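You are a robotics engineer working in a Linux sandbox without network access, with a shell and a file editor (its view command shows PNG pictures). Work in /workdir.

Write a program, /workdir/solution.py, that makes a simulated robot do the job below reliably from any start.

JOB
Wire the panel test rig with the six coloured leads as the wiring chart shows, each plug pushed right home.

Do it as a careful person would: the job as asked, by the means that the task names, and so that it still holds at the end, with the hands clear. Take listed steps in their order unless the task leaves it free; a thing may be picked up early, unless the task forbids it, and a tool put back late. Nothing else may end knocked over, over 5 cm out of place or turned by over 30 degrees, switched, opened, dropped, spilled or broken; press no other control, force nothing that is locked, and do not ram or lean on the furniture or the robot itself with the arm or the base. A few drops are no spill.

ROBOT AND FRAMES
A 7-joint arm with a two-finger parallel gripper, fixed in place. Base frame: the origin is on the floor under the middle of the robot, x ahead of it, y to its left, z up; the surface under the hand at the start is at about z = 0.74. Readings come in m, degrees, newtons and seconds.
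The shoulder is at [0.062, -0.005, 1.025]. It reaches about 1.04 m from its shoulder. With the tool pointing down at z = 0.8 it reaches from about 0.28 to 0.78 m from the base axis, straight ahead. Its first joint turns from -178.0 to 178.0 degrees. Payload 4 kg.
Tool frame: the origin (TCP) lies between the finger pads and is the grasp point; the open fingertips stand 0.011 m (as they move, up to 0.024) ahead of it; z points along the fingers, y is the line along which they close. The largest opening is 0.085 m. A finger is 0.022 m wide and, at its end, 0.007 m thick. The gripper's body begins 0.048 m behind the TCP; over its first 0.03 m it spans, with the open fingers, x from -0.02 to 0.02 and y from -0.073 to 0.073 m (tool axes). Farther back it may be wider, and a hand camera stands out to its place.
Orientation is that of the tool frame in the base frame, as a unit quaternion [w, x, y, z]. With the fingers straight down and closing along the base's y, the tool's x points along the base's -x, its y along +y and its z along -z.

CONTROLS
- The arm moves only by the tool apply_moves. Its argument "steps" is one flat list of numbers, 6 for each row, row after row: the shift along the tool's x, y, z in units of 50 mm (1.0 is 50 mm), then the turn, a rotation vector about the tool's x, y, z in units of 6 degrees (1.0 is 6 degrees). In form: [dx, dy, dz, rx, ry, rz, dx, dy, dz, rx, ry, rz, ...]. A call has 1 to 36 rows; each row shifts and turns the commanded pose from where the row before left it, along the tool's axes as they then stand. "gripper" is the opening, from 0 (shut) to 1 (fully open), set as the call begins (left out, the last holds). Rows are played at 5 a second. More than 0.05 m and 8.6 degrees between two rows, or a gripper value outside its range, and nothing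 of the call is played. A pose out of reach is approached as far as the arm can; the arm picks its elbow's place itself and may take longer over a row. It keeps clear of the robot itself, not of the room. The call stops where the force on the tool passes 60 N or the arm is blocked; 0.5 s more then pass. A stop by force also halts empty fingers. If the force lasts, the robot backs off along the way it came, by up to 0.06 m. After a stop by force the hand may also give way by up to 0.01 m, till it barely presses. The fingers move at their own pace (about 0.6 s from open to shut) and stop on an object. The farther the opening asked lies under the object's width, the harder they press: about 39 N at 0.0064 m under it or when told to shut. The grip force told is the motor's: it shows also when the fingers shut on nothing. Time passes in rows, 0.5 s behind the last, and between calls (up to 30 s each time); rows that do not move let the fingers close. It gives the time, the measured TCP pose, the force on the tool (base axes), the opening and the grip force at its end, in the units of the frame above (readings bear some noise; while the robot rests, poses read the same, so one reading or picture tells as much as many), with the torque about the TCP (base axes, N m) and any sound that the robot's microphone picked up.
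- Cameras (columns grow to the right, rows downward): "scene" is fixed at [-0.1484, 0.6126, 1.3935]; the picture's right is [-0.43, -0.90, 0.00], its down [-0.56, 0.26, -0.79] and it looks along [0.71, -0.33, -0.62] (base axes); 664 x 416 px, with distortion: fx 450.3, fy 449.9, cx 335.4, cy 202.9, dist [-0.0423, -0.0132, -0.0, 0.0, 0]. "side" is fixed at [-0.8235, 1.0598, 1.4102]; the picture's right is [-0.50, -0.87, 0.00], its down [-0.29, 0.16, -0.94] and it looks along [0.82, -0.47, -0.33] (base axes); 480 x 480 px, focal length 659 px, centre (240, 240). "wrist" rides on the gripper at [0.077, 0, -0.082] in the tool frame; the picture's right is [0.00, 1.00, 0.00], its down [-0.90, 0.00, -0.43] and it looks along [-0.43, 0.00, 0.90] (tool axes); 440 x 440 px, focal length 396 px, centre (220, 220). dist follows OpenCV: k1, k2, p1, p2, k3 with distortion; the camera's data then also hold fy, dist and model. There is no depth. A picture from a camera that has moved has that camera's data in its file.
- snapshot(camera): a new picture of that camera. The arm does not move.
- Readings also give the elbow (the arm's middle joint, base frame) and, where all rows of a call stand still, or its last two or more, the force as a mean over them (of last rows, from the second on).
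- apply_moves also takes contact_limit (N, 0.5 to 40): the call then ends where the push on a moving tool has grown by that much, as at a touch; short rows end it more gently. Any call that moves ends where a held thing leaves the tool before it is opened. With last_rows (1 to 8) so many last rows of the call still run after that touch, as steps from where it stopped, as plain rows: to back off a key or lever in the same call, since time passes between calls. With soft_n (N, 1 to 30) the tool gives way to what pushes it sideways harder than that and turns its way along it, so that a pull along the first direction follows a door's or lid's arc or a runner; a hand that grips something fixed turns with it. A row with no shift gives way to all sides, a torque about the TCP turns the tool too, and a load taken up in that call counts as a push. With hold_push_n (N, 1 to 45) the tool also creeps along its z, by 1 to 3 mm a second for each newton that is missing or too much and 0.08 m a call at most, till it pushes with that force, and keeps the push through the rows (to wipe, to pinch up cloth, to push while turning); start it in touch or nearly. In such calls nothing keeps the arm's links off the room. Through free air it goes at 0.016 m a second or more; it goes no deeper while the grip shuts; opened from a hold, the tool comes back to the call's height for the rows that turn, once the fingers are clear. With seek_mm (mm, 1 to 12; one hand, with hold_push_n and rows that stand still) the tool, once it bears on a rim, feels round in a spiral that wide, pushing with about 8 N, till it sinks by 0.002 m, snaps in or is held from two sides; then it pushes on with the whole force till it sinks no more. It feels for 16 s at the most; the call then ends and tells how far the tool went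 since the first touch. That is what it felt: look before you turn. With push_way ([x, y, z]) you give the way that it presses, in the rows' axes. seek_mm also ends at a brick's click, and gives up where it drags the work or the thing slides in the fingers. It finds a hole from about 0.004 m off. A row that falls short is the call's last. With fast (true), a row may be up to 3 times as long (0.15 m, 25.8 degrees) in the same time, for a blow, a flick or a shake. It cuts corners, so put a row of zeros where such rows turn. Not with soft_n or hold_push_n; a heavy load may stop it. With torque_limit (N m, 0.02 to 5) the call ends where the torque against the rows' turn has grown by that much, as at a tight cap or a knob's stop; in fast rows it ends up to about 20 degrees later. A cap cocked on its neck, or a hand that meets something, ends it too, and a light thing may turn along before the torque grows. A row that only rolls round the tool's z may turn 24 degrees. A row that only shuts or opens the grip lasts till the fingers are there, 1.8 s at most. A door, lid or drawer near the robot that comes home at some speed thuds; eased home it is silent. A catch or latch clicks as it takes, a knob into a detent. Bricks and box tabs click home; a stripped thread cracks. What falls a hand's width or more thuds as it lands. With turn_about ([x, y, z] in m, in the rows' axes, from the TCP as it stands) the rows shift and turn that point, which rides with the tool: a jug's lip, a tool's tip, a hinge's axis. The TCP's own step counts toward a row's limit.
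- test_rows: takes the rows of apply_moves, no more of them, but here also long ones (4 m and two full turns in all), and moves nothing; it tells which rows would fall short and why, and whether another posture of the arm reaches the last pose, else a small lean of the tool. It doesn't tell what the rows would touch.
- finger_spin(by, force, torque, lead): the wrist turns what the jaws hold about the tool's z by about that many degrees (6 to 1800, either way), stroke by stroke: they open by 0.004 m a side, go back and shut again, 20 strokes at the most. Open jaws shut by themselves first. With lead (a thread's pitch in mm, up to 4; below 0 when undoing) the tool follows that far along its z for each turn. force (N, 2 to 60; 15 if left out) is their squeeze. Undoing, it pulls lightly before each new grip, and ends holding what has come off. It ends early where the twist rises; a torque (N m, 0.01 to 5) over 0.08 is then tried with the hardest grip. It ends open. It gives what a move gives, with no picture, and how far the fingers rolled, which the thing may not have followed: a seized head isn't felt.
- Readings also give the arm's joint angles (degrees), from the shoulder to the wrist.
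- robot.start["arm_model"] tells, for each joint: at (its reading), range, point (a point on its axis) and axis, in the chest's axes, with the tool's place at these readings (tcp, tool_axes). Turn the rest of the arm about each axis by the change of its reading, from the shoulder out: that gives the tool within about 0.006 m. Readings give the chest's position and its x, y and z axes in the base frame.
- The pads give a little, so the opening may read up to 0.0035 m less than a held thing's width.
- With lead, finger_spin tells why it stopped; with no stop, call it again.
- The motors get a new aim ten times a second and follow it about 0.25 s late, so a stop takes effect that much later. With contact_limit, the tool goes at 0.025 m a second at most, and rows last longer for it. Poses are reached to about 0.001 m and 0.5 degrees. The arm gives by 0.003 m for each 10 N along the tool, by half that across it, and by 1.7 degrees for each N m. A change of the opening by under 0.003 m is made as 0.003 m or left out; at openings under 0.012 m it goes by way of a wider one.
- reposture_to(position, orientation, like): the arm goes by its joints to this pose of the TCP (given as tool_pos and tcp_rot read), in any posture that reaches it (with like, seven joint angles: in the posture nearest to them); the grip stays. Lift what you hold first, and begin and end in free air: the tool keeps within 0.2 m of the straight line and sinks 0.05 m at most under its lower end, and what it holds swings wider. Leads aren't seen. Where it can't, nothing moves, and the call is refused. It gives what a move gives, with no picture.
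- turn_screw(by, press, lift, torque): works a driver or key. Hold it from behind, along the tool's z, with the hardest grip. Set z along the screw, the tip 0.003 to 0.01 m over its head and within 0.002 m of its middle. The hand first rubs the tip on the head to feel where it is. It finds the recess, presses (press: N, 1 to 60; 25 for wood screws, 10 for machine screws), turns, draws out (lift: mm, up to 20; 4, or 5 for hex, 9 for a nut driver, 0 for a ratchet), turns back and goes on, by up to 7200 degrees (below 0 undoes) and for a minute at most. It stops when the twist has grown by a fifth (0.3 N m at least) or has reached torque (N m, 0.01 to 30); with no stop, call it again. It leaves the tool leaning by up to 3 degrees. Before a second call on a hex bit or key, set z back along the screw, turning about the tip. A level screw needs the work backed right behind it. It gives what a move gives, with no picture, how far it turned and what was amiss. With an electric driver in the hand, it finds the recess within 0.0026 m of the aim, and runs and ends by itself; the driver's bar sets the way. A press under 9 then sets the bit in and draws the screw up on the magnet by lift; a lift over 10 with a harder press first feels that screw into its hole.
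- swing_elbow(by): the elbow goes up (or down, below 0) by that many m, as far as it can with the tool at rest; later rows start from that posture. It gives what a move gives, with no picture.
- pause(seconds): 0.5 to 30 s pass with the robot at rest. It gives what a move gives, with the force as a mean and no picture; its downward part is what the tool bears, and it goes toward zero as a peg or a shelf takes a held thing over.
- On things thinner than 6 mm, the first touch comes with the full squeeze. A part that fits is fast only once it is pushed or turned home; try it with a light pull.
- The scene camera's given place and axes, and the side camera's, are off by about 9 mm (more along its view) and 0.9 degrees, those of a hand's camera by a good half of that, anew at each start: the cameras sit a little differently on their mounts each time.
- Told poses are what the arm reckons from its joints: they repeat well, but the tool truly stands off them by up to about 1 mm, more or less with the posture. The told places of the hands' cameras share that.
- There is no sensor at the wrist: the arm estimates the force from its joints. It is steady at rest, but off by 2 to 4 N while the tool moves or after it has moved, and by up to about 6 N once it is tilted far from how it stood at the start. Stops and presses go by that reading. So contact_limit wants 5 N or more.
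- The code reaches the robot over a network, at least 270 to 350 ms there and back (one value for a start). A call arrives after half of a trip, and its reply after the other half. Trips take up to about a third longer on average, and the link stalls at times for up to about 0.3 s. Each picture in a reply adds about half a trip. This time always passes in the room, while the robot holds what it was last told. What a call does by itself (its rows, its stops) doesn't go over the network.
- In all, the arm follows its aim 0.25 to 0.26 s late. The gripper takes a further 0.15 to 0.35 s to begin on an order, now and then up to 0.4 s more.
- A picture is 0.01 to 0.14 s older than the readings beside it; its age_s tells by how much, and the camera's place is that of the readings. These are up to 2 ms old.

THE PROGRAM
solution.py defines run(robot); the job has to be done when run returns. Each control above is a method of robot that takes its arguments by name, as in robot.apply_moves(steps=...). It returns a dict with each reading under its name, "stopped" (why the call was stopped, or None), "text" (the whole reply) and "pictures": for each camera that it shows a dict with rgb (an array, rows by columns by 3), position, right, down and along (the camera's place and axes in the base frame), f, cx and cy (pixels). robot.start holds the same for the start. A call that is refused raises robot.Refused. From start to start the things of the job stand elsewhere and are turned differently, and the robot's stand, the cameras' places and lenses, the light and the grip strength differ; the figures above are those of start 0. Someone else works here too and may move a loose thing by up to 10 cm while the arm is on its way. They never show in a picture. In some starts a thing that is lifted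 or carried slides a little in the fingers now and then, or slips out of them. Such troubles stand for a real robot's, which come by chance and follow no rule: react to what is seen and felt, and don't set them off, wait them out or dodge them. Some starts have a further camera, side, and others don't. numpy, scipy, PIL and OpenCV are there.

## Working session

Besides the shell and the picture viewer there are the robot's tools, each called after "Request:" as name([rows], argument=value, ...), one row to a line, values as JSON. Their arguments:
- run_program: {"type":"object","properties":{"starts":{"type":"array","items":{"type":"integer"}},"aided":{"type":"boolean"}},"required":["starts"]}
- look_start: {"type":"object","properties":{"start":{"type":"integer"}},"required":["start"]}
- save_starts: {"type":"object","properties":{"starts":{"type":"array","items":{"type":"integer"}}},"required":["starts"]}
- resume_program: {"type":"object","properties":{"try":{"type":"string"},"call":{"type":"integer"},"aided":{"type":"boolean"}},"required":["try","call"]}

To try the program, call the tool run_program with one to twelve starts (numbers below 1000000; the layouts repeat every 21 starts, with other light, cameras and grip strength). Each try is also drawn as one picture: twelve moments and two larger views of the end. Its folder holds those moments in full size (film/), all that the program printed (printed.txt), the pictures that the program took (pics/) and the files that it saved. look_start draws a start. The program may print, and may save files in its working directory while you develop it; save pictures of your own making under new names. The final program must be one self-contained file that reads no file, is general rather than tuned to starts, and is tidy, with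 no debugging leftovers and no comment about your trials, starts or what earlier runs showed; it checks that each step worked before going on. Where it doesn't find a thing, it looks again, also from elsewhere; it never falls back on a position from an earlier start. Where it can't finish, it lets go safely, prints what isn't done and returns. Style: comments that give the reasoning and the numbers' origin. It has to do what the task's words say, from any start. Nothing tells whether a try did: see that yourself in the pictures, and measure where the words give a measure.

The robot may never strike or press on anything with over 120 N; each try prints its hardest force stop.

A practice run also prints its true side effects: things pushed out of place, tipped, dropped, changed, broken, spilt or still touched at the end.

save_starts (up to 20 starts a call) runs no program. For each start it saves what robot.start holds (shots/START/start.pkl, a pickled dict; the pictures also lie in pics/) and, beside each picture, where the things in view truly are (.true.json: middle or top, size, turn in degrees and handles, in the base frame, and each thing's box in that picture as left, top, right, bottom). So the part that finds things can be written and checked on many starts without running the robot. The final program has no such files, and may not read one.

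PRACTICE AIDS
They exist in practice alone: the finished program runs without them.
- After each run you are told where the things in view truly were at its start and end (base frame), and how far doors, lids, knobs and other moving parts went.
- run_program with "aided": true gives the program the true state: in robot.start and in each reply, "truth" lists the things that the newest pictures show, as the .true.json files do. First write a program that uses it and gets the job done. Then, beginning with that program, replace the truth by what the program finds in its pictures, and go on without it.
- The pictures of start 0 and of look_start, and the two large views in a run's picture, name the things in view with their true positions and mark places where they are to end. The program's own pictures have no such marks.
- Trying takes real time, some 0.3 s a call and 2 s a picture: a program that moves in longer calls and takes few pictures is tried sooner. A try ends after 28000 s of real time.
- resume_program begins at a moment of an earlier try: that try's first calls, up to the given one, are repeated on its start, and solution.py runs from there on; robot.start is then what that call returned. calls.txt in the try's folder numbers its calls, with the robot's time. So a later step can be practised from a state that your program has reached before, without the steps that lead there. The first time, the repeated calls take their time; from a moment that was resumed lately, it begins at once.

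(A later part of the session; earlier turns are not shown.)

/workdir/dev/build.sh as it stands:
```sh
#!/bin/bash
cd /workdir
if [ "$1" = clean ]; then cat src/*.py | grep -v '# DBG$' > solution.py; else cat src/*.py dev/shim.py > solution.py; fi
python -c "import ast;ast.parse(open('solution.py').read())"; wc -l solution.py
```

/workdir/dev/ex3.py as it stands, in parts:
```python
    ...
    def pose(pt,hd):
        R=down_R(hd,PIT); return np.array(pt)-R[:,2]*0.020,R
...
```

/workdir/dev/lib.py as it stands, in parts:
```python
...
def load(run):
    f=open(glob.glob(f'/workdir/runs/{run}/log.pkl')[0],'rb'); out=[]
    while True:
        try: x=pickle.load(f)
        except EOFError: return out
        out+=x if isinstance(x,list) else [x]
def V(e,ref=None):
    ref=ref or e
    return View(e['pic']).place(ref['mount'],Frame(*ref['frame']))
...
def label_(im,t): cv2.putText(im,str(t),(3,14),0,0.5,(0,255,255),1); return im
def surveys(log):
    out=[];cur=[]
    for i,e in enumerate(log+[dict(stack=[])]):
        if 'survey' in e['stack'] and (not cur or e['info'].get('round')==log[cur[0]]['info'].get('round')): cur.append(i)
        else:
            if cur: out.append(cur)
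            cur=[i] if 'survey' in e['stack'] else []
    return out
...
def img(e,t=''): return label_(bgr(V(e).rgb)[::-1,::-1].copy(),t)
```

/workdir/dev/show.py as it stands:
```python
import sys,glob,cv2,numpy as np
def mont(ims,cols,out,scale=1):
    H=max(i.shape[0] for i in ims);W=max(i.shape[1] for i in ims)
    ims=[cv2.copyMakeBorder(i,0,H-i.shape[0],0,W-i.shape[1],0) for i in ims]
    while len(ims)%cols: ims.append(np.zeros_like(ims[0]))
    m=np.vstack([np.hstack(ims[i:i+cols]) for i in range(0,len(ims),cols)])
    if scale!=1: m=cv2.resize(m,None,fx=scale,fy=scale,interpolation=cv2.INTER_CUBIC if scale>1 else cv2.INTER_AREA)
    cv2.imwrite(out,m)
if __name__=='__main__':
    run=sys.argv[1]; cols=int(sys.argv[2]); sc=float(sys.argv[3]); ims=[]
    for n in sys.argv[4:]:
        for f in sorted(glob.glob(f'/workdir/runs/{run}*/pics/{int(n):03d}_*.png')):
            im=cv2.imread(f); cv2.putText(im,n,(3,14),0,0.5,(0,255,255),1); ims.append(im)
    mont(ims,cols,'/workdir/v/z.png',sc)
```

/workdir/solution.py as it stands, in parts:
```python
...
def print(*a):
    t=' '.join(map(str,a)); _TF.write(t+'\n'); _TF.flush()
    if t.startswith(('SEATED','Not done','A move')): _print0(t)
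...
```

```bash
cd /workdir && cat > /tmp/b.py <<'E'
exec(open('/workdir/dev/lib.py').read())
for run,x,a,b,name in (('023_start110',0.40,7,23,'v/t110.png'),('023_start124',0.10,11,19,'v/t124.png')):
    log=load(run); sv=surveys(log); ims=[]
    for s in sv[a:b]:
        e=min((log[i] for i in s[:6]),key=lambda e:abs(V(e).pose.origin[0]-x))
        im=img(e)[50:360]; ims.append(label_(cv2.resize(im,(400,282)),'r%s t%.0f'%(e['info'].get('round'),e['t'])))
    while len(ims)%4: ims.append(np.zeros_like(ims[0]))
    cv2.imwrite(name,np.vstack([np.hstack(ims[i:i+4]) for i in range(0,len(ims),4)]))
E
python /tmp/b.py; grep -h -B3 "go back" runs/023_start1{10,24}/trace.txt | grep "^   \[" | grep -i "stop\|contact\|touch\|pop" | cut -c1-250; grep -h "heard: pop" runs/023_start1{10,24}/trace.txt | cut -c1-250
```

```text
   [ 614.2 #109] set_down/go p[ 352.4 -147.7   43.6] F[-2.5  3.5  1.1] w3.1 q[-26, 70, -73, 92, -110, -63, 8] ["stopped in row 1: the force on the tool changed by as much as was asked; the commanded pose now lies on the row's line, as far along as th
   [ 703.9 #125] set_down/go p[ 364.4 -178.9   45.5] F[ 0.   6.2 -0.6] w3.5 q[-28, 64, -66, 97, -113, -57, -8] ["stopped in row 2: the force on the tool changed by as much as was asked; the commanded pose now lies on the row's line, as far along as t
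   [ 768.6 #141] plug_in/go p[480.8 -91.9  91.9] F[ 4.   7.8 -4.7] w11.7 q[-24, 66, -64, 69, -122, -61, 7] ["stopped in row 4: the force on the tool changed by as much as was asked; the commanded pose now lies on the row's line, as far along as the t
   [1000.8 #178] plug_in/go p[ 318.2 -131.4   89.9] F[ 1.9  3.9 -1.1] w12.1 q[-20, 55, -62, 98, -118, -51, -23] ["stopped in row 9: the force on the tool changed by as much as was asked; the commanded pose now lies on the row's line, as far along as 
   [1241.5 #244] plug_in/go p[479.4 -90.9  90.8] F[ 2.7  3.7 -1.9] w2.7 q[-13, 57, -44, 73, -128, -54, -38] ['heard: thud', "stopped in row 4: the force on the tool changed by as much as was asked; the commanded pose now lies on the row's line, as fa
   [1279.5 #252] set_down/go p[420.6 -95.7  43.7] F[-1.   3.1 -1.2] w3.9 q[-19, 73, -68, 66, -119, -72, 44] ["stopped in row 1: the force on the tool changed by as much as was asked; the commanded pose now lies on the row's line, as far along as the 
   [1318.7 #260] set_down/go p[415.9 -91.6  41.2] F[-1.2 -0.2 -2.1] w3.1 q[-18, 74, -69, 66, -118, -72, 45] ['heard: pop', "stopped in row 1: the force on the tool changed by as much as was asked; the commanded pose now lies on the row's line, as far
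   [ 804.4 #137] set_down/go p[141.2 -92.8  39.9] F[ 0.6 -3.9  0.5] w3.2 q[20, 57, -48, 89, -127, -48, -18] ["stopped in row 1: the force on the tool changed by as much as was asked; the commanded pose now lies on the row's line, as far along as the 
   [ 899.2 #155] set_down/go p[ 139.2 -188.4   46.9] F[ 0.5  3.3 -1.1] w2.9 q[36, 39, -20, 110, -143, -27, -51] ["stopped in row 1: the force on the tool changed by as much as was asked; the commanded pose now lies on the row's line, as far along as 
   [1111.5 #202] set_down/go p[ 112.7 -114.5  185. ] F[ 0.9  3.2 -7.1] w3.2 q[26, 45, -53, 80, -135, -71, -87] ["stopped in row 10: the force on the tool changed by as much as was asked; the commanded pose now lies on the row's line, as far along as 
   [1318.7 #260] set_down/go p[415.9 -91.6  41.2] F[-1.2 -0.2 -2.1] w3.1 q[-18, 74, -69, 66, -118, -72, 45] ['heard: pop', "stopped in row 1: the force on the tool changed by as much as was asked; the commanded pose now lies on the row's line, as far
   [ 944.0 #163] set_down/go p[   5.1 -134.4  125.4] F[ 0.8 -0.4  1.1] w3.2 q[45, 41, -31, 88, -149, -51, -42] ['heard: pop']
```

View /workdir/v/t110.png

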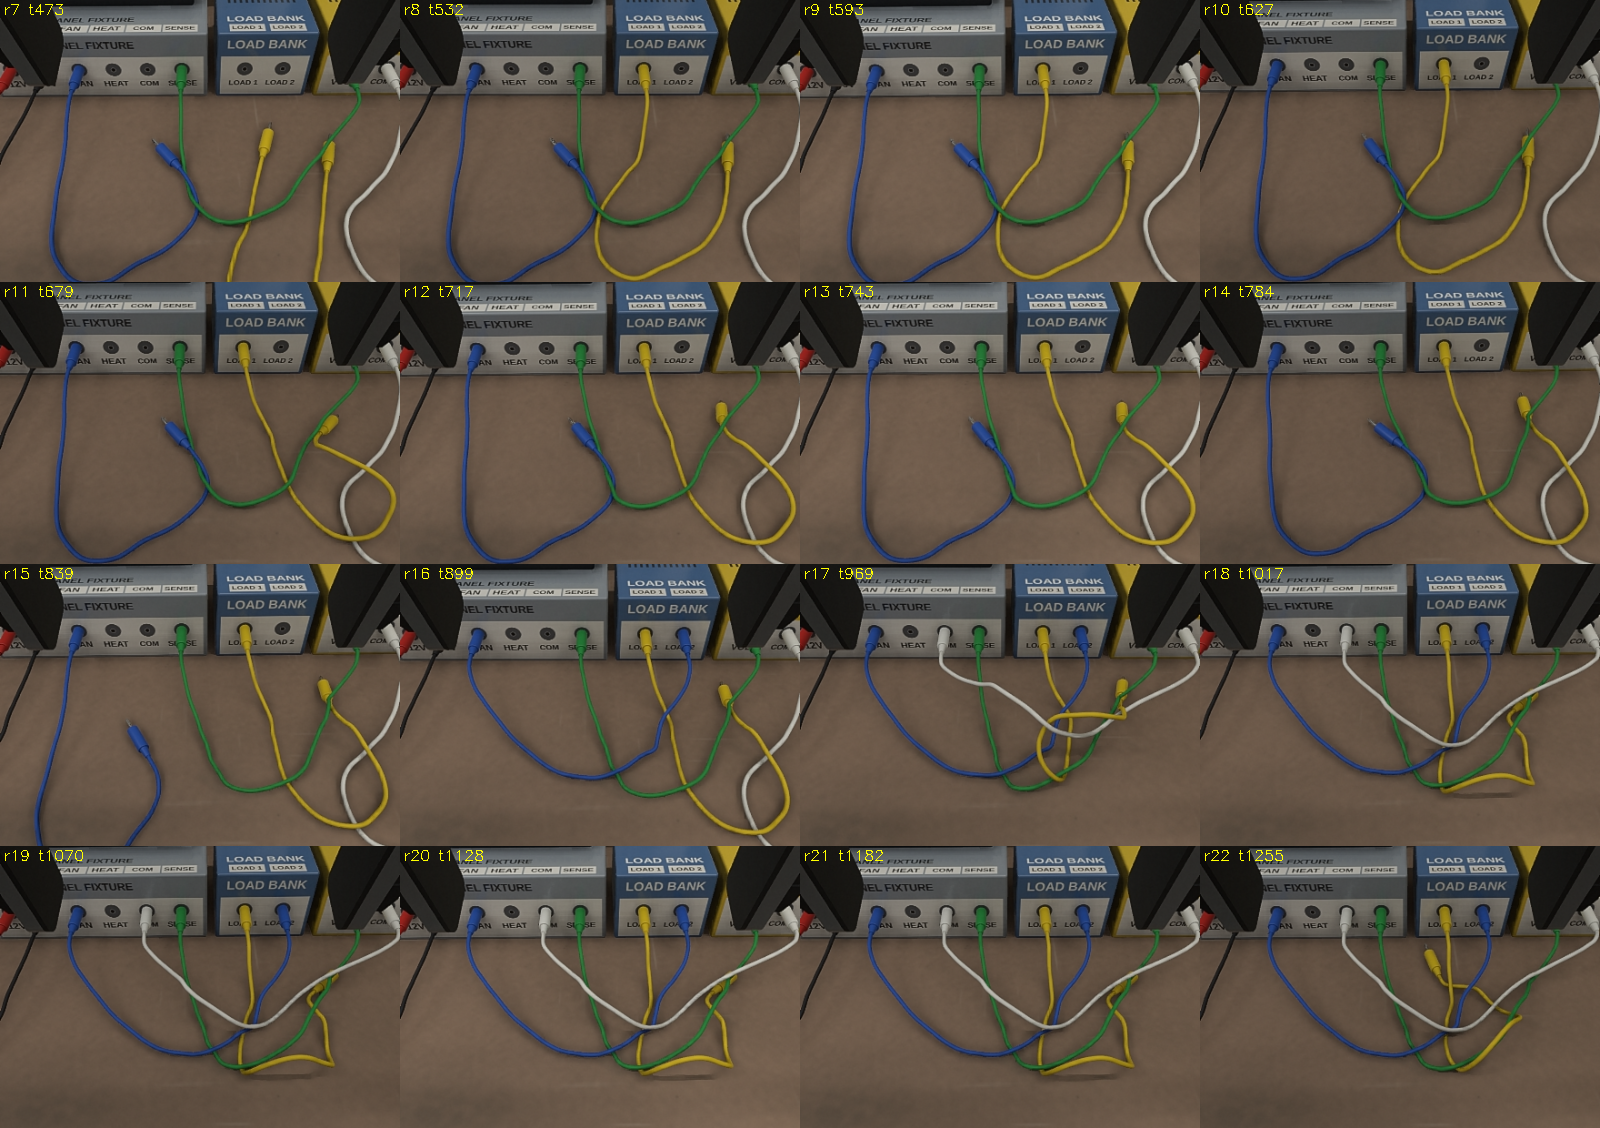

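View /workdir/v/t124.png

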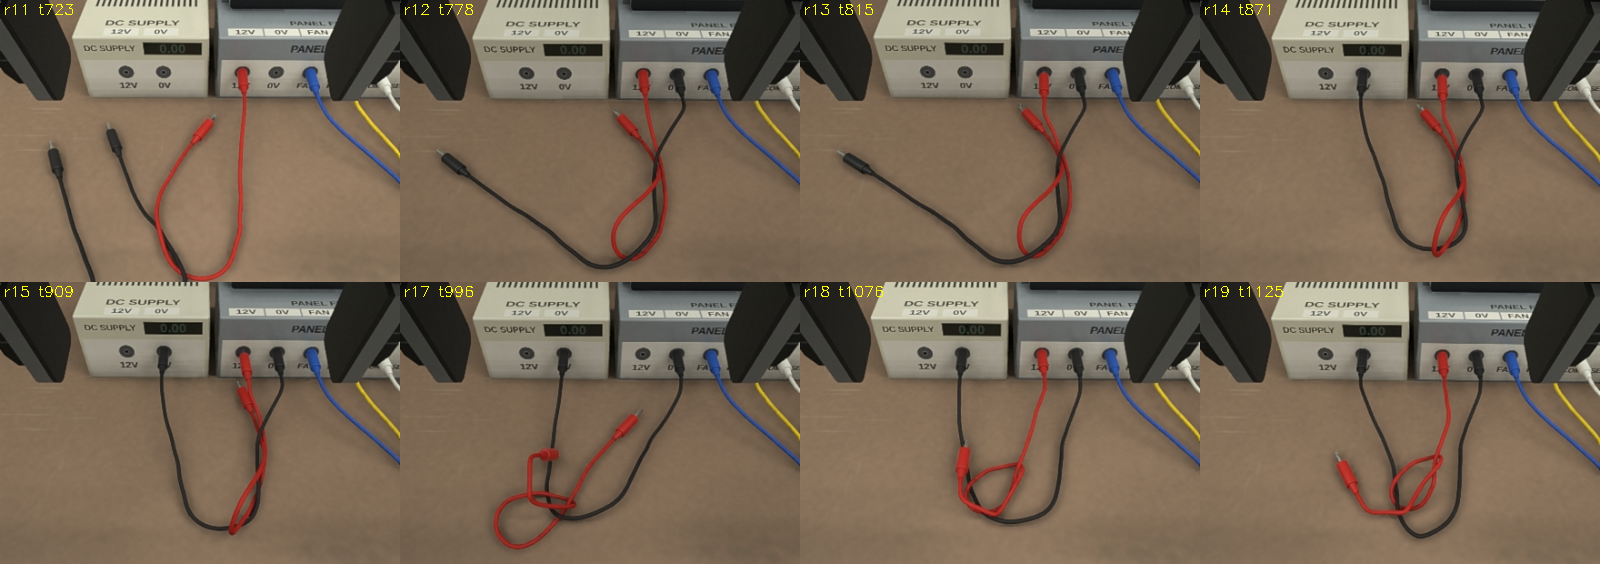

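```bash
cd /workdir && dev/build.sh clean && python -c "import solution" && grep -c "DBG\|_INFO" solution.py; awk '{ if (length($0)>125) print NR": "length($0) }' solution.py; diff dev/solution_clean_021.py solution.py; md5sum solution.py; cp solution.py dev/solution_clean_024.py
```

```text
1413 solution.py
0
1187c1187,1188
<         for k in range(4, min(len(cord) - 2, 50)):
---
>         # Held more than 18 cm from this plug, a lead whose other plug is seated has no slack left to be laid out.
>         for k in range(4, min(len(cord) - 2, 36)):
1239c1240
<             arm.go(moved(down, 0.003 * UP), step=0.012)
---
>             arm.go(within_slack(moved(down, 0.003 * UP)), step=0.012)
1276,1281c1277,1283
<         # The pin is drawn back from under any seated plug before it is lifted. 125 mm before the face, the
<         # camera sees the plug against the bench and not against the pale face.
<         lifted = moved(lay, min(0.0, -0.065 - lay.origin[1]) * WAY_IN)
<         way = [holding(gripped, frame) for frame in (
<             moved(lifted, 0.012 * UP), moved(lifted, (CARRY_Z - PLUG_RADIUS) * UP),
<             moved(seat(socket), -0.125 * WAY_IN + (CARRY_Z - SOCKET_Z) * UP))]
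---
>         # The pin is drawn back from under any seated plug before it is lifted.
>         drawn = moved(lay, min(0.0, -0.065 - lay.origin[1]) * WAY_IN)
>         way = [holding(gripped, moved(drawn, height * UP)) for height in (0.012, CARRY_Z - PLUG_RADIUS)]
>         # 125 mm before the face and leaning only 10 degrees, the camera sees the whole plug against the bench.
>         # Against the pale face, the print would pass for the end of a white one.
>         before = holding(gripped, moved(seat(socket), -0.125 * WAY_IN + (CARRY_Z - SOCKET_Z) * UP))
>         way.append(Frame(before.origin, tool_axes(AHEAD, np.radians(10))))
5526405dd5c4fec2283e6ffab2bbeaa0  solution.py
```

Request:
run_program(starts=[127,128,129,130,131,132,133,135,136,137], aided=false)

```text
start 127: the program ran to its end; ended at 936 s after 539 calls; force stops 0; side effects: none; picture: runs/024_start127/film.png
truly, at the start (base frame, m): red test lead middle [0.283, 0.289, 0.742]; red plug middle [0.37, 0.407, 0.746], turned -50.0 degrees; red plug middle [0.4, 0.301, 0.746], turned -55.0 degrees; black test lead middle [0.197, 0.528, 0.743]; black plug middle [0.277, 0.627, 0.746], turned -54.0 degrees; black plug middle [0.315, 0.573, 0.746], turned -54.0 degrees; blue test lead middle [0.392, 0.315, 0.743]; blue plug middle [0.451, 0.422, 0.746], turned -49.0 degrees; blue plug middle [0.505, 0.381, 0.746], turned -46.0 degrees; yellow test lead middle [0.48, 0.133, 0.743]; yellow plug middle [0.511, 0.256, 0.746], turned -30.0 degrees; yellow plug middle [0.568, 0.224, 0.746], turned -30.0 degrees; white test lead middle [0.63, 0.061, 0.743]; white plug middle [0.671, 0.181, 0.746], turned -34.0 degrees; white plug middle [0.726, 0.144, 0.746], turned -34.0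 degrees; green test lead middle [0.518, 0.209, 0.744]
truly, at the end (base frame, m): red test lead middle [0.335, 0.495, 0.764]; red plug middle [0.457, 0.514, 0.782], turned -45.0 degrees; red plug middle [0.36, 0.611, 0.782], turned -45.0 degrees; black test lead middle [0.356, 0.448, 0.76]; black plug middle [0.391, 0.579, 0.782], turned -45.0 degrees; black plug middle [0.485, 0.485, 0.782], turned -45.0 degrees; blue test lead middle [0.522, 0.3, 0.763]; blue plug middle [0.514, 0.457, 0.782], turned -45.0 degrees; blue plug middle [0.681, 0.29, 0.782], turned -45.0 degrees; yellow test lead middle [0.516, 0.293, 0.76]; yellow plug middle [0.542, 0.429, 0.782], turned -45.0 degrees; yellow plug middle [0.65, 0.321, 0.782], turned -45.0 degrees; white test lead middle [0.599, 0.234, 0.768]; white plug middle [0.57, 0.4, 0.782], turned -45.0 degrees; white plug middle [0.766, 0.205, 0.782], turned -45.0 degrees; green test lead middle [0.588, 0.225, 0.76]

start 128: the program ran to its end; ended at 1092 s after 585 calls; force stops 0; side effects: none; picture: runs/024_start128/film.png
truly, at the start (base frame, m): red test lead middle [0.354, -0.167, 0.744]; red plug middle [0.48, -0.133, 0.746], turned -88.0 degrees; red plug middle [0.473, -0.199, 0.746], turned -94.0 degrees; black test lead middle [0.361, 0.109, 0.743]; black plug middle [0.483, 0.075, 0.746], turned -121.0 degrees; black plug middle [0.449, 0.018, 0.746], turned -121.0 degrees; blue test lead middle [0.316, -0.191, 0.744]; blue plug middle [0.44, -0.168, 0.746], turned -89.0 degrees; blue plug middle [0.437, -0.232, 0.746], turned -93.0 degrees; yellow test lead middle [0.349, -0.419, 0.743]; yellow plug middle [0.474, -0.4, 0.746], turned -97.0 degrees; yellow plug middle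 [0.467, -0.465, 0.746], turned -97.0 degrees; white test lead middle [0.321, -0.619, 0.743]; white plug middle [0.412, -0.532, 0.746], turned -61.0 degrees; white plug middle [0.444, -0.59, 0.746], turned -61.0 degrees; green test lead middle [0.367, -0.247, 0.744]
truly, at the end (base frame, m): red test lead middle [0.423, -0.06, 0.76]; red plug middle [0.536, 0.027, 0.782], turned -90.0 degrees; red plug middle [0.536, -0.11, 0.782], turned -90.0 degrees; black test lead middle [0.434, -0.068, 0.764]; black plug middle [0.536, -0.15, 0.782], turned -90.0 degrees; black plug middle [0.536, -0.017, 0.782], turned -90.0 degrees; blue test lead middle [0.464, -0.304, 0.769]; blue plug middle [0.537, -0.427, 0.782], turned -90.0 degrees; blue plug middle [0.536, -0.19, 0.782], turned -90.0 degrees; yellow test lead middle [0.432, -0.29, 0.772]; yellow plug middle [0.537, -0.383, 0.782], turned -90.0 degrees; yellow plug middle [0.537, -0.23, 0.782], turned 91.0 degrees; white test lead middle [0.451, -0.408, 0.773]; white plug middle [0.537, -0.547, 0.782], turned -90.0 degrees; white plug middle [0.537, -0.27, 0.782], turned -90.0 degrees; green test lead middle [0.425, -0.4, 0.759]

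start 129: the program ran to its end; ended at 881 s after 487 calls; force stops 0; side effects: none; picture: runs/024_start129/film.png
truly, at the start (base frame, m): red test lead middle [0.305, 0.339, 0.743]; red plug middle [0.375, 0.444, 0.746], turned -49.0 degrees; red plug middle [0.419, 0.395, 0.746], turned -49.0 degrees; black test lead middle [0.198, 0.378, 0.743]; black plug middle [0.263, 0.487, 0.746], turned -46.0 degrees; black plug middle [0.309, 0.439, 0.746], turned -46.0 degrees; blue test lead middle [0.401, 0.221, 0.743]; blue plug middle [0.43, 0.345, 0.746], turned -28.0 degrees; blue plug middle [0.488, 0.314, 0.746], turned -27.0 degrees; yellow test lead middle [0.56, 0.097, 0.743]; yellow plug middle [0.636, 0.199, 0.746], turned -52.0 degrees; yellow plug middle [0.677, 0.147, 0.746], turned -52.0 degrees; white test lead middle [0.497, -0.011, 0.742]; white plug middle [0.55, 0.104, 0.746], turned -40.0 degrees; white plug middle [0.6, 0.062, 0.746], turned -40.0 degrees; green test lead middle [0.443, 0.197, 0.744]
truly, at the end (base frame, m): red test lead middle [0.328, 0.406, 0.761]; red plug middle [0.36, 0.54, 0.782], turned -45.0 degrees; red plug middle [0.457, 0.443, 0.782], turned -45.0 degrees; black test lead middle [0.37, 0.387, 0.765]; black plug middle [0.485, 0.415, 0.782], turned -45.0 degrees; black plug middle [0.391, 0.509, 0.782], turned -45.0 degrees; blue test lead middle [0.523, 0.238, 0.77]; blue plug middle [0.681, 0.219, 0.782], turned -45.0 degrees; blue plug middle [0.514, 0.386, 0.782], turned -45.0 degrees; yellow test lead middle [0.523, 0.216, 0.759]; yellow plug middle [0.542, 0.358, 0.782], turned -45.0 degrees; yellow plug middle [0.65, 0.25, 0.782], turned -45.0 degrees; white test lead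 middle [0.599, 0.166, 0.765]; white plug middle [0.57, 0.33, 0.782], turned -45.0 degrees; white plug middle [0.766, 0.134, 0.782], turned -45.0 degrees; green test lead middle [0.583, 0.161, 0.758]

start 130: the program ran to its end; ended at 799 s after 446 calls; force stops 0; side effects: none; picture: runs/024_start130/film.png
truly, at the start (base frame, m): red test lead middle [0.357, 0.279, 0.743]; red plug middle [0.397, 0.399, 0.746], turned -34.0 degrees; red plug middle [0.452, 0.362, 0.746], turned -34.0 degrees; black test lead middle [0.195, 0.345, 0.743]; black plug middle [0.288, 0.431, 0.746], turned -62.0 degrees; black plug middle [0.319, 0.373, 0.746], turned -62.0 degrees; blue test lead middle [0.399, 0.176, 0.743]; blue plug middle [0.471, 0.281, 0.746], turned -49.0 degrees; blue plug middle [0.514, 0.231, 0.746], turned -49.0 degrees; yellow test lead middle [0.602, 0.034, 0.744]; yellow plug middle [0.64, 0.156, 0.746], turned -32.0 degrees; yellow plug middle [0.693, 0.12, 0.746], turned -33.0 degrees; white test lead middle [0.602, -0.03, 0.744]; white plug middle [0.714, 0.029, 0.746], turned -72.0 degrees; white plug middle [0.728, -0.03, 0.746], turned -78.0 degrees; green test lead middle [0.511, 0.12, 0.743]
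truly, at the end (base frame, m): red test lead middle [0.363, 0.371, 0.761]; red plug middle [0.396, 0.504, 0.782], turned -45.0 degrees; red plug middle [0.493, 0.408, 0.782], turned -45.0 degrees; black test lead middle [0.391, 0.342, 0.763]; black plug middle [0.427, 0.473, 0.782], turned -45.0 degrees; black plug middle [0.521, 0.379, 0.782], turned -45.0 degrees; blue test lead middle [0.557, 0.21, 0.758]; blue plug middle [0.549, 0.351, 0.782], turned -45.0 degrees; blue plug middle [0.717, 0.184, 0.782], turned -45.0 degrees; yellow test lead middle [0.582, 0.197, 0.76]; yellow plug middle [0.685, 0.215, 0.782], turned -45.0 degrees; yellow plug middle [0.577, 0.323, 0.782], turned -45.0 degrees; white test lead middle [0.631, 0.146, 0.764]; white plug middle [0.801, 0.099, 0.782], turned -45.0 degrees; white plug middle [0.606, 0.295, 0.782], turned -45.0 degrees; green test lead middle [0.618, 0.125, 0.76]

start 131: the program ran to its end; ended at 893 s after 494 calls; force stops 0; side effects: none; picture: runs/024_start131/film.png
truly, at the start (base frame, m): red test lead middle [0.362, 0.264, 0.743]; red plug middle [0.44, 0.364, 0.746], turned -53.0 degrees; red plug middle [0.48, 0.311, 0.746], turned -53.0 degrees; black test lead middle [0.296, 0.335, 0.743]; black plug middle [0.323, 0.459, 0.746], turned -27.0 degrees; black plug middle [0.381, 0.429, 0.746], turned -27.0 degrees; blue test lead middle [0.469, 0.119, 0.743]; blue plug middle [0.491, 0.244, 0.746], turned -25.0 degrees; blue plug middle [0.551, 0.216, 0.746], turned -28.0 degrees; yellow test lead middle [0.597, 0.029, 0.743]; yellow plug middle [0.688, 0.117, 0.746], turned -61.0 degrees; yellow plug middle [0.72, 0.059, 0.746], turned -61.0 degrees; white test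 lead middle [0.653, -0.105, 0.743]; white plug middle [0.724, 0.001, 0.746], turned -49.0 degrees; white plug middle [0.767, -0.049, 0.746], turned -49.0 degrees; green test lead middle [0.527, 0.116, 0.744]
truly, at the end (base frame, m): red test lead middle [0.402, 0.333, 0.761]; red plug middle [0.431, 0.469, 0.782], turned -45.0 degrees; red plug middle [0.528, 0.372, 0.782], turned -45.0 degrees; black test lead middle [0.427, 0.306, 0.763]; black plug middle [0.462, 0.438, 0.782], turned -44.0 degrees; black plug middle [0.556, 0.344, 0.782], turned -45.0 degrees; blue test lead middle [0.593, 0.158, 0.762]; blue plug middle [0.584, 0.316, 0.782], turned -45.0 degrees; blue plug middle [0.752, 0.148, 0.782], turned -45.0 degrees; yellow test lead middle [0.611, 0.14, 0.773]; yellow plug middle [0.721, 0.179, 0.782], turned -45.0 degrees; yellow plug middle [0.613, 0.287, 0.782], turned -45.0 degrees; white test lead middle [0.676, 0.097, 0.776]; white plug middle [0.837, 0.063, 0.782], turned -46.0 degrees; white plug middle [0.641, 0.259, 0.782], turned -44.0 degrees; green test lead middle [0.651, 0.102, 0.766]

start 132: the program ran to its end; ended at 875 s after 471 calls; force stops 0; side effects: none; picture: runs/024_start132/film.png
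truly, at the start (base frame, m): red test lead middle [0.399, 0.241, 0.743]; red plug middle [0.453, 0.356, 0.746], turned -40.0 degrees; red plug middle [0.504, 0.313, 0.746], turned -40.0 degrees; black test lead middle [0.244, 0.294, 0.743]; black plug middle [0.321, 0.395, 0.746], turned -53.0 degrees; black plug middle [0.361, 0.342, 0.746], turned -53.0 degrees; blue test lead middle [0.487, 0.151, 0.743]; blue plug middle [0.523, 0.272, 0.746], turned -31.0 degrees; blue plug middle [0.579, 0.238, 0.746], turned -31.0 degrees; yellow test lead middle [0.547, -0.013, 0.743]; yellow plug middle [0.621, 0.089, 0.746], turned -51.0 degrees; yellow plug middle [0.663, 0.038, 0.746], turned -51.0 degrees; white test lead middle [0.685, -0.052, 0.743]; white plug middle [0.751, 0.057, 0.746], turned -46.0 degrees; white plug middle [0.796, 0.009, 0.746], turned -46.0 degrees; green test lead middle [0.55, 0.098, 0.743]
truly, at the end (base frame, m): red test lead middle [0.408, 0.328, 0.762]; red plug middle [0.431, 0.469, 0.782], turned -45.0 degrees; red plug middle [0.528, 0.372, 0.782], turned -45.0 degrees; black test lead middle [0.419, 0.315, 0.762]; black plug middle [0.462, 0.438, 0.782], turned -45.0 degrees; black plug middle [0.556, 0.344, 0.782], turned -45.0 degrees; blue test lead middle [0.593, 0.158, 0.761]; blue plug middle [0.584, 0.316, 0.782], turned -45.0 degrees; blue plug middle [0.752, 0.148, 0.782], turned -45.0 degrees; yellow test lead middle [0.604, 0.145, 0.774]; yellow plug middle [0.721, 0.179, 0.782], turned -45.0 degrees; yellow plug middle [0.613, 0.287, 0.782], turned -44.0 degrees; white test lead middle [0.672, 0.092, 0.764]; white plug middle [0.641, 0.259, 0.782], turned -45.0 degrees; white plug middle [0.837, 0.063, 0.782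], turned -45.0 degrees; green test lead middle [0.653, 0.103, 0.755]

start 133: the program ran to its end; ended at 905 s after 474 calls; force stops 0; side effects: none; picture: runs/024_start133/film.png
truly, at the start (base frame, m): red test lead middle [0.213, 0.303, 0.744]; red plug middle [0.321, 0.366, 0.746], turned -71.0 degrees; red plug middle [0.34, 0.307, 0.746], turned -75.0 degrees; black test lead middle [0.161, 0.357, 0.744]; black plug middle [0.243, 0.454, 0.746], turned -55.0 degrees; black plug middle [0.281, 0.399, 0.746], turned -57.0 degrees; blue test lead middle [0.339, 0.204, 0.743]; blue plug middle [0.411, 0.308, 0.746], turned -50.0 degrees; blue plug middle [0.454, 0.258, 0.746], turned -50.0 degrees; yellow test lead middle [0.469, 0.043, 0.744]; yellow plug middle [0.566, 0.128, 0.746], turned -58.0 degrees; yellow plug middle [0.59, 0.068, 0.746], turned -63.0 degrees; white test lead middle [0.636, -0.065, 0.743]; white plug middle [0.686, 0.051, 0.746], turned -38.0 degrees; white plug middle [0.738, 0.01, 0.746], turned -38.0 degrees; green test lead middle [0.422, 0.1, 0.744]
truly, at the end (base frame, m): red test lead middle [0.294, 0.369, 0.76]; red plug middle [0.325, 0.504, 0.782], turned -45.0 degrees; red plug middle [0.422, 0.408, 0.782], turned -45.0 degrees; black test lead middle [0.337, 0.352, 0.763]; black plug middle [0.45, 0.379, 0.782], turned -45.0 degrees; black plug middle [0.356, 0.473, 0.782], turned -45.0 degrees; blue test lead middle [0.482, 0.199, 0.771]; blue plug middle [0.478, 0.351, 0.782], turned -45.0 degrees; blue plug middle [0.646, 0.184, 0.782], turned -45.0 degrees; yellow test lead middle [0.498, 0.191, 0.774]; yellow plug middle [0.615, 0.214, 0.782], turned 135.0 degrees; yellow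 plug middle [0.507, 0.323, 0.782], turned -45.0 degrees; white test lead middle [0.573, 0.137, 0.773]; white plug middle [0.731, 0.099, 0.782], turned -46.0 degrees; white plug middle [0.535, 0.294, 0.782], turned -45.0 degrees; green test lead middle [0.546, 0.126, 0.759]

start 135: the program ran to its end; ended at 890 s after 488 calls; force stops 0; side effects: none; picture: runs/024_start135/film.png
truly, at the start (base frame, m): red test lead middle [0.349, 0.29, 0.743]; red plug middle [0.373, 0.414, 0.746], turned -26.0 degrees; red plug middle [0.432, 0.385, 0.746], turned -26.0 degrees; black test lead middle [0.212, 0.384, 0.743]; black plug middle [0.28, 0.491, 0.746], turned -47.0 degrees; black plug middle [0.325, 0.442, 0.746], turned -47.0 degrees; blue test lead middle [0.423, 0.232, 0.743]; blue plug middle [0.459, 0.352, 0.746], turned -32.0 degrees; blue plug middle [0.515, 0.317, 0.746], turned -32.0 degrees; yellow test lead middle [0.397, 0.109, 0.743]; yellow plug middle [0.456, 0.221, 0.746], turned -43.0 degrees; yellow plug middle [0.505, 0.176, 0.746], turned -42.0 degrees; white test lead middle [0.66, -0.06, 0.743]; white plug middle [0.686, 0.064, 0.746], turned -27.0 degrees; white plug middle [0.745, 0.035, 0.746], turned -27.0 degrees; green test lead middle [0.473, 0.141, 0.743]
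truly, at the end (base frame, m): red test lead middle [0.327, 0.407, 0.761]; red plug middle [0.36, 0.54, 0.782], turned -45.0 degrees; red plug middle [0.457, 0.443, 0.782], turned -45.0 degrees; black test lead middle [0.37, 0.387, 0.764]; black plug middle [0.485, 0.415, 0.782], turned -45.0 degrees; black plug middle [0.391, 0.509, 0.782], turned -45.0 degrees; blue test lead middle [0.535, 0.24, 0.773]; blue plug middle [0.681, 0.219, 0.782], turned -45.0 degrees; blue plug middle [0.514, 0.386, 0.782], turned -45.0 degrees; yellow test lead middle [0.515, 0.221, 0.761]; yellow plug middle [0.542, 0.358, 0.782], turned -45.0 degrees; yellow plug middle [0.65, 0.25, 0.782], turned -45.0 degrees; white test lead middle [0.609, 0.173, 0.774]; white plug middle [0.766, 0.134, 0.782], turned -45.0 degrees; white plug middle [0.57, 0.33, 0.782], turned -45.0 degrees; green test lead middle [0.584, 0.159, 0.76]

start 136: the program ran to its end; ended at 960 s after 532 calls; force stops 0; side effects: none; picture: runs/024_start136/film.png
truly, at the start (base frame, m): red test lead middle [0.288, 0.37, 0.743]; red plug middle [0.361, 0.475, 0.746], turned -50.0 degrees; red plug middle [0.401, 0.423, 0.746], turned -47.0 degrees; black test lead middle [0.215, 0.33, 0.742]; black plug middle [0.258, 0.45, 0.746], turned -34.0 degrees; black plug middle [0.311, 0.411, 0.746], turned -38.0 degrees; blue test lead middle [0.418, 0.288, 0.743]; blue plug middle [0.455, 0.409, 0.746], turned -32.0 degrees; blue plug middle [0.511, 0.374, 0.746], turned -32.0 degrees; yellow test lead middle [0.402, 0.162, 0.742]; yellow plug middle [0.497, 0.247, 0.746], turned -65.0 degrees; yellow plug middle [0.524, 0.187, 0.747], turned -60.0 degrees; white test lead middle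 [0.627, 0.116, 0.743]; white plug middle [0.705, 0.215, 0.746], turned -53.0 degrees; white plug middle [0.745, 0.162, 0.746], turned -53.0 degrees; green test lead middle [0.49, 0.221, 0.743]
truly, at the end (base frame, m): red test lead middle [0.338, 0.47, 0.761]; red plug middle [0.36, 0.611, 0.782], turned -45.0 degrees; red plug middle [0.457, 0.514, 0.782], turned -45.0 degrees; black test lead middle [0.349, 0.455, 0.762]; black plug middle [0.391, 0.579, 0.782], turned -45.0 degrees; black plug middle [0.485, 0.485, 0.782], turned -45.0 degrees; blue test lead middle [0.53, 0.307, 0.769]; blue plug middle [0.681, 0.29, 0.782], turned -45.0 degrees; blue plug middle [0.514, 0.457, 0.782], turned -45.0 degrees; yellow test lead middle [0.531, 0.28, 0.764]; yellow plug middle [0.542, 0.429, 0.782], turned -45.0 degrees; yellow plug middle [0.65, 0.321, 0.782], turned -45.0 degrees; white test lead middle [0.596, 0.248, 0.778]; white plug middle [0.57, 0.401, 0.782], turned 135.0 degrees; white plug middle [0.766, 0.205, 0.782], turned -45.0 degrees; green test lead middle [0.586, 0.227, 0.76]

start 137: the program ran to its end; ended at 894 s after 486 calls; force stops 0; side effects: none; picture: runs/024_start137/film.png
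truly, at the start (base frame, m): red test lead middle [0.317, -0.011, 0.743]; red plug middle [0.444, -0.012, 0.746], turned -106.0 degrees; red plug middle [0.426, -0.076, 0.746], turned -106.0 degrees; black test lead middle [0.359, 0.14, 0.743]; black plug middle [0.484, 0.162, 0.746], turned -95.0 degrees; black plug middle [0.478, 0.096, 0.746], turned -95.0 degrees; blue test lead middle [0.345, -0.177, 0.743]; blue plug middle [0.463, -0.13, 0.746], turned -83.0 degrees; blue plug middle [0.471, -0.195, 0.746], turned -83.0 degrees; yellow test lead middle [0.352, -0.368, 0.743]; yellow plug middle [0.478, -0.35, 0.746], turned -97.0 degrees; yellow plug middle [0.47, -0.415, 0.746], turned -97.0 degrees; white test lead middle [0.333, -0.511, 0.743]; white plug middle [0.446, -0.453, 0.746], turned -78.0 degrees; white plug middle [0.46, -0.518, 0.746], turned -78.0 degrees; green test lead middle [0.307, -0.273, 0.743]
truly, at the end (base frame, m): red test lead middle [0.422, -0.008, 0.761]; red plug middle [0.536, 0.077, 0.782], turned -90.0 degrees; red plug middle [0.536, -0.06, 0.782], turned -90.0 degrees; black test lead middle [0.433, -0.016, 0.765]; black plug middle [0.537, -0.1, 0.782], turned -90.0 degrees; black plug middle [0.536, 0.033, 0.782], turned -90.0 degrees; blue test lead middle [0.431, -0.255, 0.762]; blue plug middle [0.537, -0.14, 0.782], turned -90.0 degrees; blue plug middle [0.537, -0.377, 0.782], turned -90.0 degrees; yellow test lead middle [0.43, -0.287, 0.769]; yellow plug middle [0.537, -0.333, 0.782], turned -90.0 degrees; yellow plug middle [0.537, -0.18, 0.782], turned 91.0 degrees; white test lead middle [0.453, -0.358, 0.772]; white plug middle [0.537, -0.497, 0.782], turned -90.0 degrees; white plug middle [0.537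, -0.22, 0.782], turned -90.0 degrees; green test lead middle [0.427, -0.342, 0.761]
```

```bash
cd /workdir && md5sum solution.py runs/024_start127/solution.py && cat runs/024_*/printed.txt | wc -c && python - <<'E'
import numpy as np, glob, cv2, json
T={127:(-45,[(.457,.514),(.36,.611),(.391,.579),(.485,.485),(.514,.457),(.681,.29),(.542,.429),(.65,.321),(.57,.4),(.766,.205)]),
128:(-90,[(.536,.027),(.536,-.11),(.536,-.15),(.536,-.017),(.537,-.427),(.536,-.19),(.537,-.383),(.537,-.23),(.537,-.547),(.537,-.27)]),
129:(-45,[(.36,.54),(.457,.443),(.485,.415),(.391,.509),(.681,.219),(.514,.386),(.542,.358),(.65,.25),(.57,.33),(.766,.134)]),
130:(-45,[(.396,.504),(.493,.408),(.427,.473),(.521,.379),(.549,.351),(.717,.184),(.685,.215),(.577,.323),(.801,.099),(.606,.295)]),
131:(-45,[(.431,.469),(.528,.372),(.462,.438),(.556,.344),(.584,.316),(.752,.148),(.721,.179),(.613,.287),(.837,.063),(.641,.259)]),
132:(-45,[(.431,.469),(.528,.372),(.462,.438),(.556,.344),(.584,.316),(.752,.148),(.721,.179),(.613,.287),(.641,.259),(.837,.063)]),
133:(-45,[(.325,.504),(.422,.408),(.45,.379),(.356,.473),(.478,.351),(.646,.184),(.615,.214),(.507,.323),(.731,.099),(.535,.294)]),
135:(-45,[(.36,.54),(.457,.443),(.485,.415),(.391,.509),(.681,.219),(.514,.386),(.542,.358),(.65,.25),(.766,.134),(.57,.33)]),
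136:(-45,[(.36,.611),(.457,.514),(.391,.579),(.485,.485),(.681,.29),(.514,.457),(.542,.429),(.65,.321),(.57,.401),(.766,.205)]),
137:(-90,[(.536,.077),(.536,-.06),(.537,-.1),(.536,.033),(.537,-.14),(.537,-.377),(.537,-.333),(.537,-.18),(.537,-.497),(.537,-.22)])}
SX=np.array([0,44,137,177,217,257,297,337,410,454,530,574])
def pics(s): return sorted(glob.glob(f'runs/024_start{s}/pics/*_wrist.png'),key=lambda f:int(f.split('/')[-1].split('_')[0]))
for s,(a,p) in T.items():
    a=np.radians(a); p=np.array(p)*1e3; x=p@[np.cos(a),np.sin(a)]; y=p@[-np.sin(a),np.cos(a)]; x-=x.min()
    k=np.abs(x[:,None]-SX).argmin(1)
    print(s,[sorted(map(int,k[i:i+2])) for i in range(0,10,2)],'off socket %.1f mm'%np.abs(x-SX[k]).max(),'depth spread %.1f mm'%np.ptp(y))
    # picture kinds: . survey, o look from above, t last look before gripping, H held check, G gap check
    seq=''; fy=y.mean()/1e3+0.014
    for f in pics(s)[12:]:
        j=json.load(open(f[:-3]+'json')); z=j['position'][2]-0.74; d=np.array(j['position'][:2])@[-np.sin(a),np.cos(a)]-fy
        lean=np.degrees(np.arccos(-j['along'][2]))-25.5
        seq+='.' if z>0.2 else 't' if z<0.115 else 'H' if abs(lean-10)<1.6 and abs(d+0.24)<0.015 else 'G' if abs(d+0.122)<0.012 and z>0.148 else 'o'
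    import re; print('    ',re.sub(r'\.+',' ',seq))
rows=[]; S=list(T)
for half in (S[:5],S[5:]):
  for idx in (7,10):
    r=[]
    for s in half:
        im=cv2.imread(pics(s)[-12:][idx])[150:330,95:345].copy(); cv2.putText(im,f'{s} s{idx}',(3,16),0,0.55,(0,255,255),2); r.append(im)
    rows.append(np.hstack(r))
cv2.imwrite('v/green024.png',np.vstack(rows))
E
```

```text
5526405dd5c4fec2283e6ffab2bbeaa0  solution.py
5526405dd5c4fec2283e6ffab2bbeaa0  runs/024_start127/solution.py
0
127 [[0, 2], [1, 3], [4, 9], [5, 8], [6, 11]] off socket 0.8 mm depth spread 0.7 mm
      otHG otHG otHG otHG otHG otHG ooooootHG ooooootHG ooooootHG oo otHG oo otHG oH otHGGGGGGGGGGGGG
128 [[0, 2], [1, 3], [4, 9], [5, 8], [6, 11]] off socket 0.0 mm depth spread 1.0 mm
      otHG otHG ot otHG otHG otHG otHG otHG oo otHG oo oo oo otHG otHG oo otHG otHGGGGGGGGGGGGG
129 [[0, 2], [1, 3], [4, 9], [5, 8], [6, 11]] off socket 0.8 mm depth spread 0.0 mm
      otHG otHG ot otHG otHG otHG otHG otHG otHG otHG otHG oo otHG otHGGGGGGGGGGGGG
130 [[0, 2], [1, 3], [4, 9], [5, 8], [6, 11]] off socket 1.3 mm depth spread 0.7 mm
      otHG otHG otHG otHG otHG otHG otHG otHG otHG otHG otHG otHGGGGGGGGGGGGG
131 [[0, 2], [1, 3], [4, 9], [5, 8], [6, 11]] off socket 0.6 mm depth spread 0.0 mm
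      otHG otHG otHG otHG otHG otHG otHG otHG otHG oo oo otHG otHG otHGGGGGGGGGGGGG
132 [[0, 2], [1, 3], [4, 9], [5, 8], [6, 11]] off socket 0.6 mm depth spread 0.0 mm
      otHG otHG otHG otHG otHG otHG otHG otHG otHG otHG oo otHG otHGGGGGGGGGGGGG
133 [[0, 2], [1, 3], [4, 9], [5, 8], [6, 11]] off socket 0.7 mm depth spread 0.7 mm
      otHG otHG otHG otHG otHG otHG otHG oo otHG otHG otHG otHG otHGGGGGGGGGGGGG
135 [[0, 2], [1, 3], [4, 9], [5, 8], [6, 11]] off socket 0.8 mm depth spread 0.0 mm
      otHG otHG otHG otHG otHG otHG otHG ooooo oo otHG otHG otHG otHG otHGGGGGGGGGGGGG
136 [[0, 2], [1, 3], [4, 9], [5, 8], [6, 11]] off socket 0.8 mm depth spread 0.7 mm
      otHG otHG otHG otHG otHG otHG oo otHG otHG oo otHG otHG oo otHG oo otHGGGGGGGGGGGGG
137 [[0, 2], [1, 3], [4, 9], [5, 8], [6, 11]] off socket 0.0 mm depth spread 1.0 mm
      otHG otHG otHG otHG otHG otHG otHG otHG otHG otHG oo Go otHG otHGGGGGGGGGGGGG
```

View /workdir/v/green024.png

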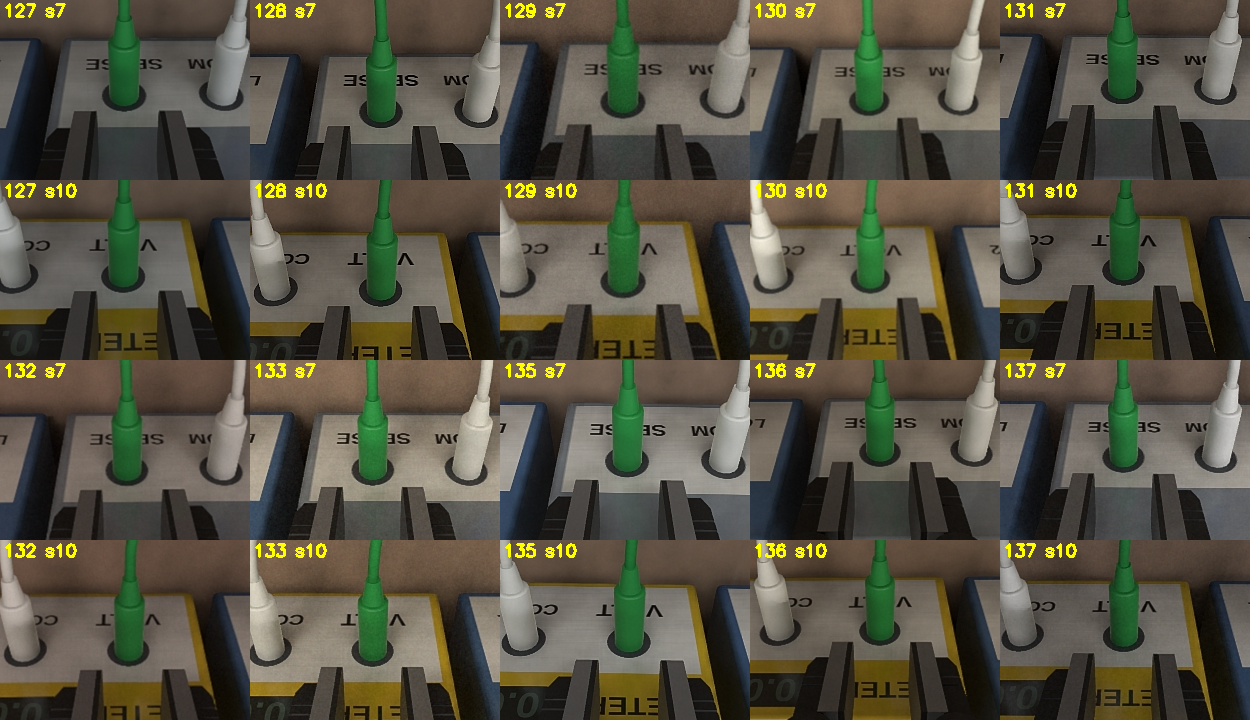

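View /workdir/runs/024_start128/film.png

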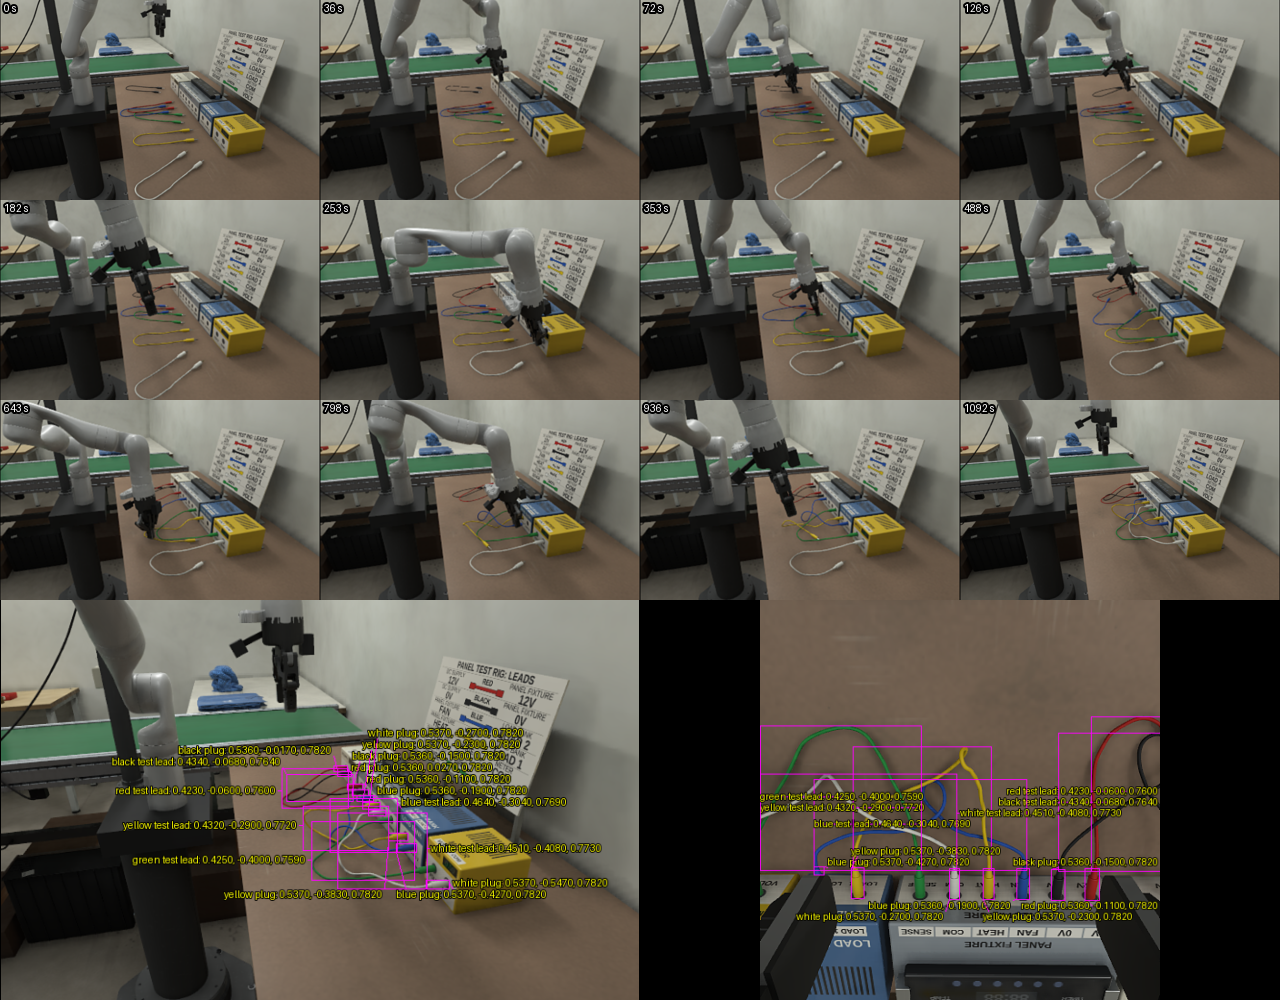

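```bash
cd /workdir && python - <<'E'
import numpy as np, glob, cv2, json
rows=[]
for s in (128,129):
    run=f'runs/024_start{s}'
    fs=sorted(glob.glob(run+'/pics/*_wrist.png'),key=lambda f:int(f.split('/')[-1].split('_')[0]))[1:]
    calls=[l.split() for l in open(run+'/calls.txt')]; sn=[i for i,c in enumerate(calls) if c[3].startswith('snapshot')]
    assert len(sn)==len(fs)
    P=[np.array(json.load(open(f[:-3]+'json'))['position']) for f in fs]
    ts=[k for k,p in enumerate(P) if p[2]-0.74<0.115]
    k=ts[2]; print(s,[(c[1],c[3]) for c in calls[sn[k]:sn[k+1]+1]])
    near=lambda r:min(r,key=lambda j:np.linalg.norm((P[j]-P[k])[:2]))
    rows.append(np.hstack([cv2.resize(cv2.imread(fs[j])[::-1,::-1],(380,380)) for j in (near(range(k-7,k-1)),k,near(range(k+1,k+7)))]))
cv2.imwrite('v/slip024.png',np.vstack(rows))
E
echo; grep -B5 -A3 "go back 0.0$" runs/023_start120/trace.txt | cut -c1-60,100-260
```

```text
128 [('192.1', 'snapshot'), ('193.9', 'apply_moves'), ('196.0', 'apply_moves'), ('198.9', 'apply_moves'), ('201.0', 'apply_moves'), ('202.3', 'apply_moves'), ('205.1', 'apply_moves'), ('205.4', 'snapshot')]
129 [('196.8', 'snapshot'), ('198.7', 'apply_moves'), ('200.8', 'apply_moves'), ('202.9', 'apply_moves'), ('204.9', 'apply_moves'), ('206.4', 'apply_moves'), ('209.6', 'apply_moves'), ('210.0', 'snapshot')]

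   [ 488.2 #88] look_closely/go p[377.5 -73.4  45.7] F[2.9 1, -41, 5] 
close 1.0 0.59 [-0.3 -0.5 -0.1] -0.3
   [ 490.4 #89] take/go p[379.6 -74.8  27.1] F[5.5 0.4 3.4] ] 
   [ 492.5 #89] move/take/grip p[378.8 -75.1  27. ] F[3.2 0. -39, 4] 
   [ 494.9 #89] plug_in/go p[379.8 -90.7  61.3] F[2.9 2.7 0. 6] ['stopped in row 2: the held thing left the tool; the commanded pose is now the measured one']
go back 0.0
   [ 497.0 #89] plug_in/go_back/grip p[379.9 -90.7  61.4] F[04, -123, -41, 6] 
   [ 498.4 #89] rise/go p[379.5 -90.3 120. ] F[1.4 2.2 2.2] 1] 
   [ 501.1 #89] survey/go p[ 630.9 -253.8  240.9] F[ 1.7  1., -82, 45] 
```

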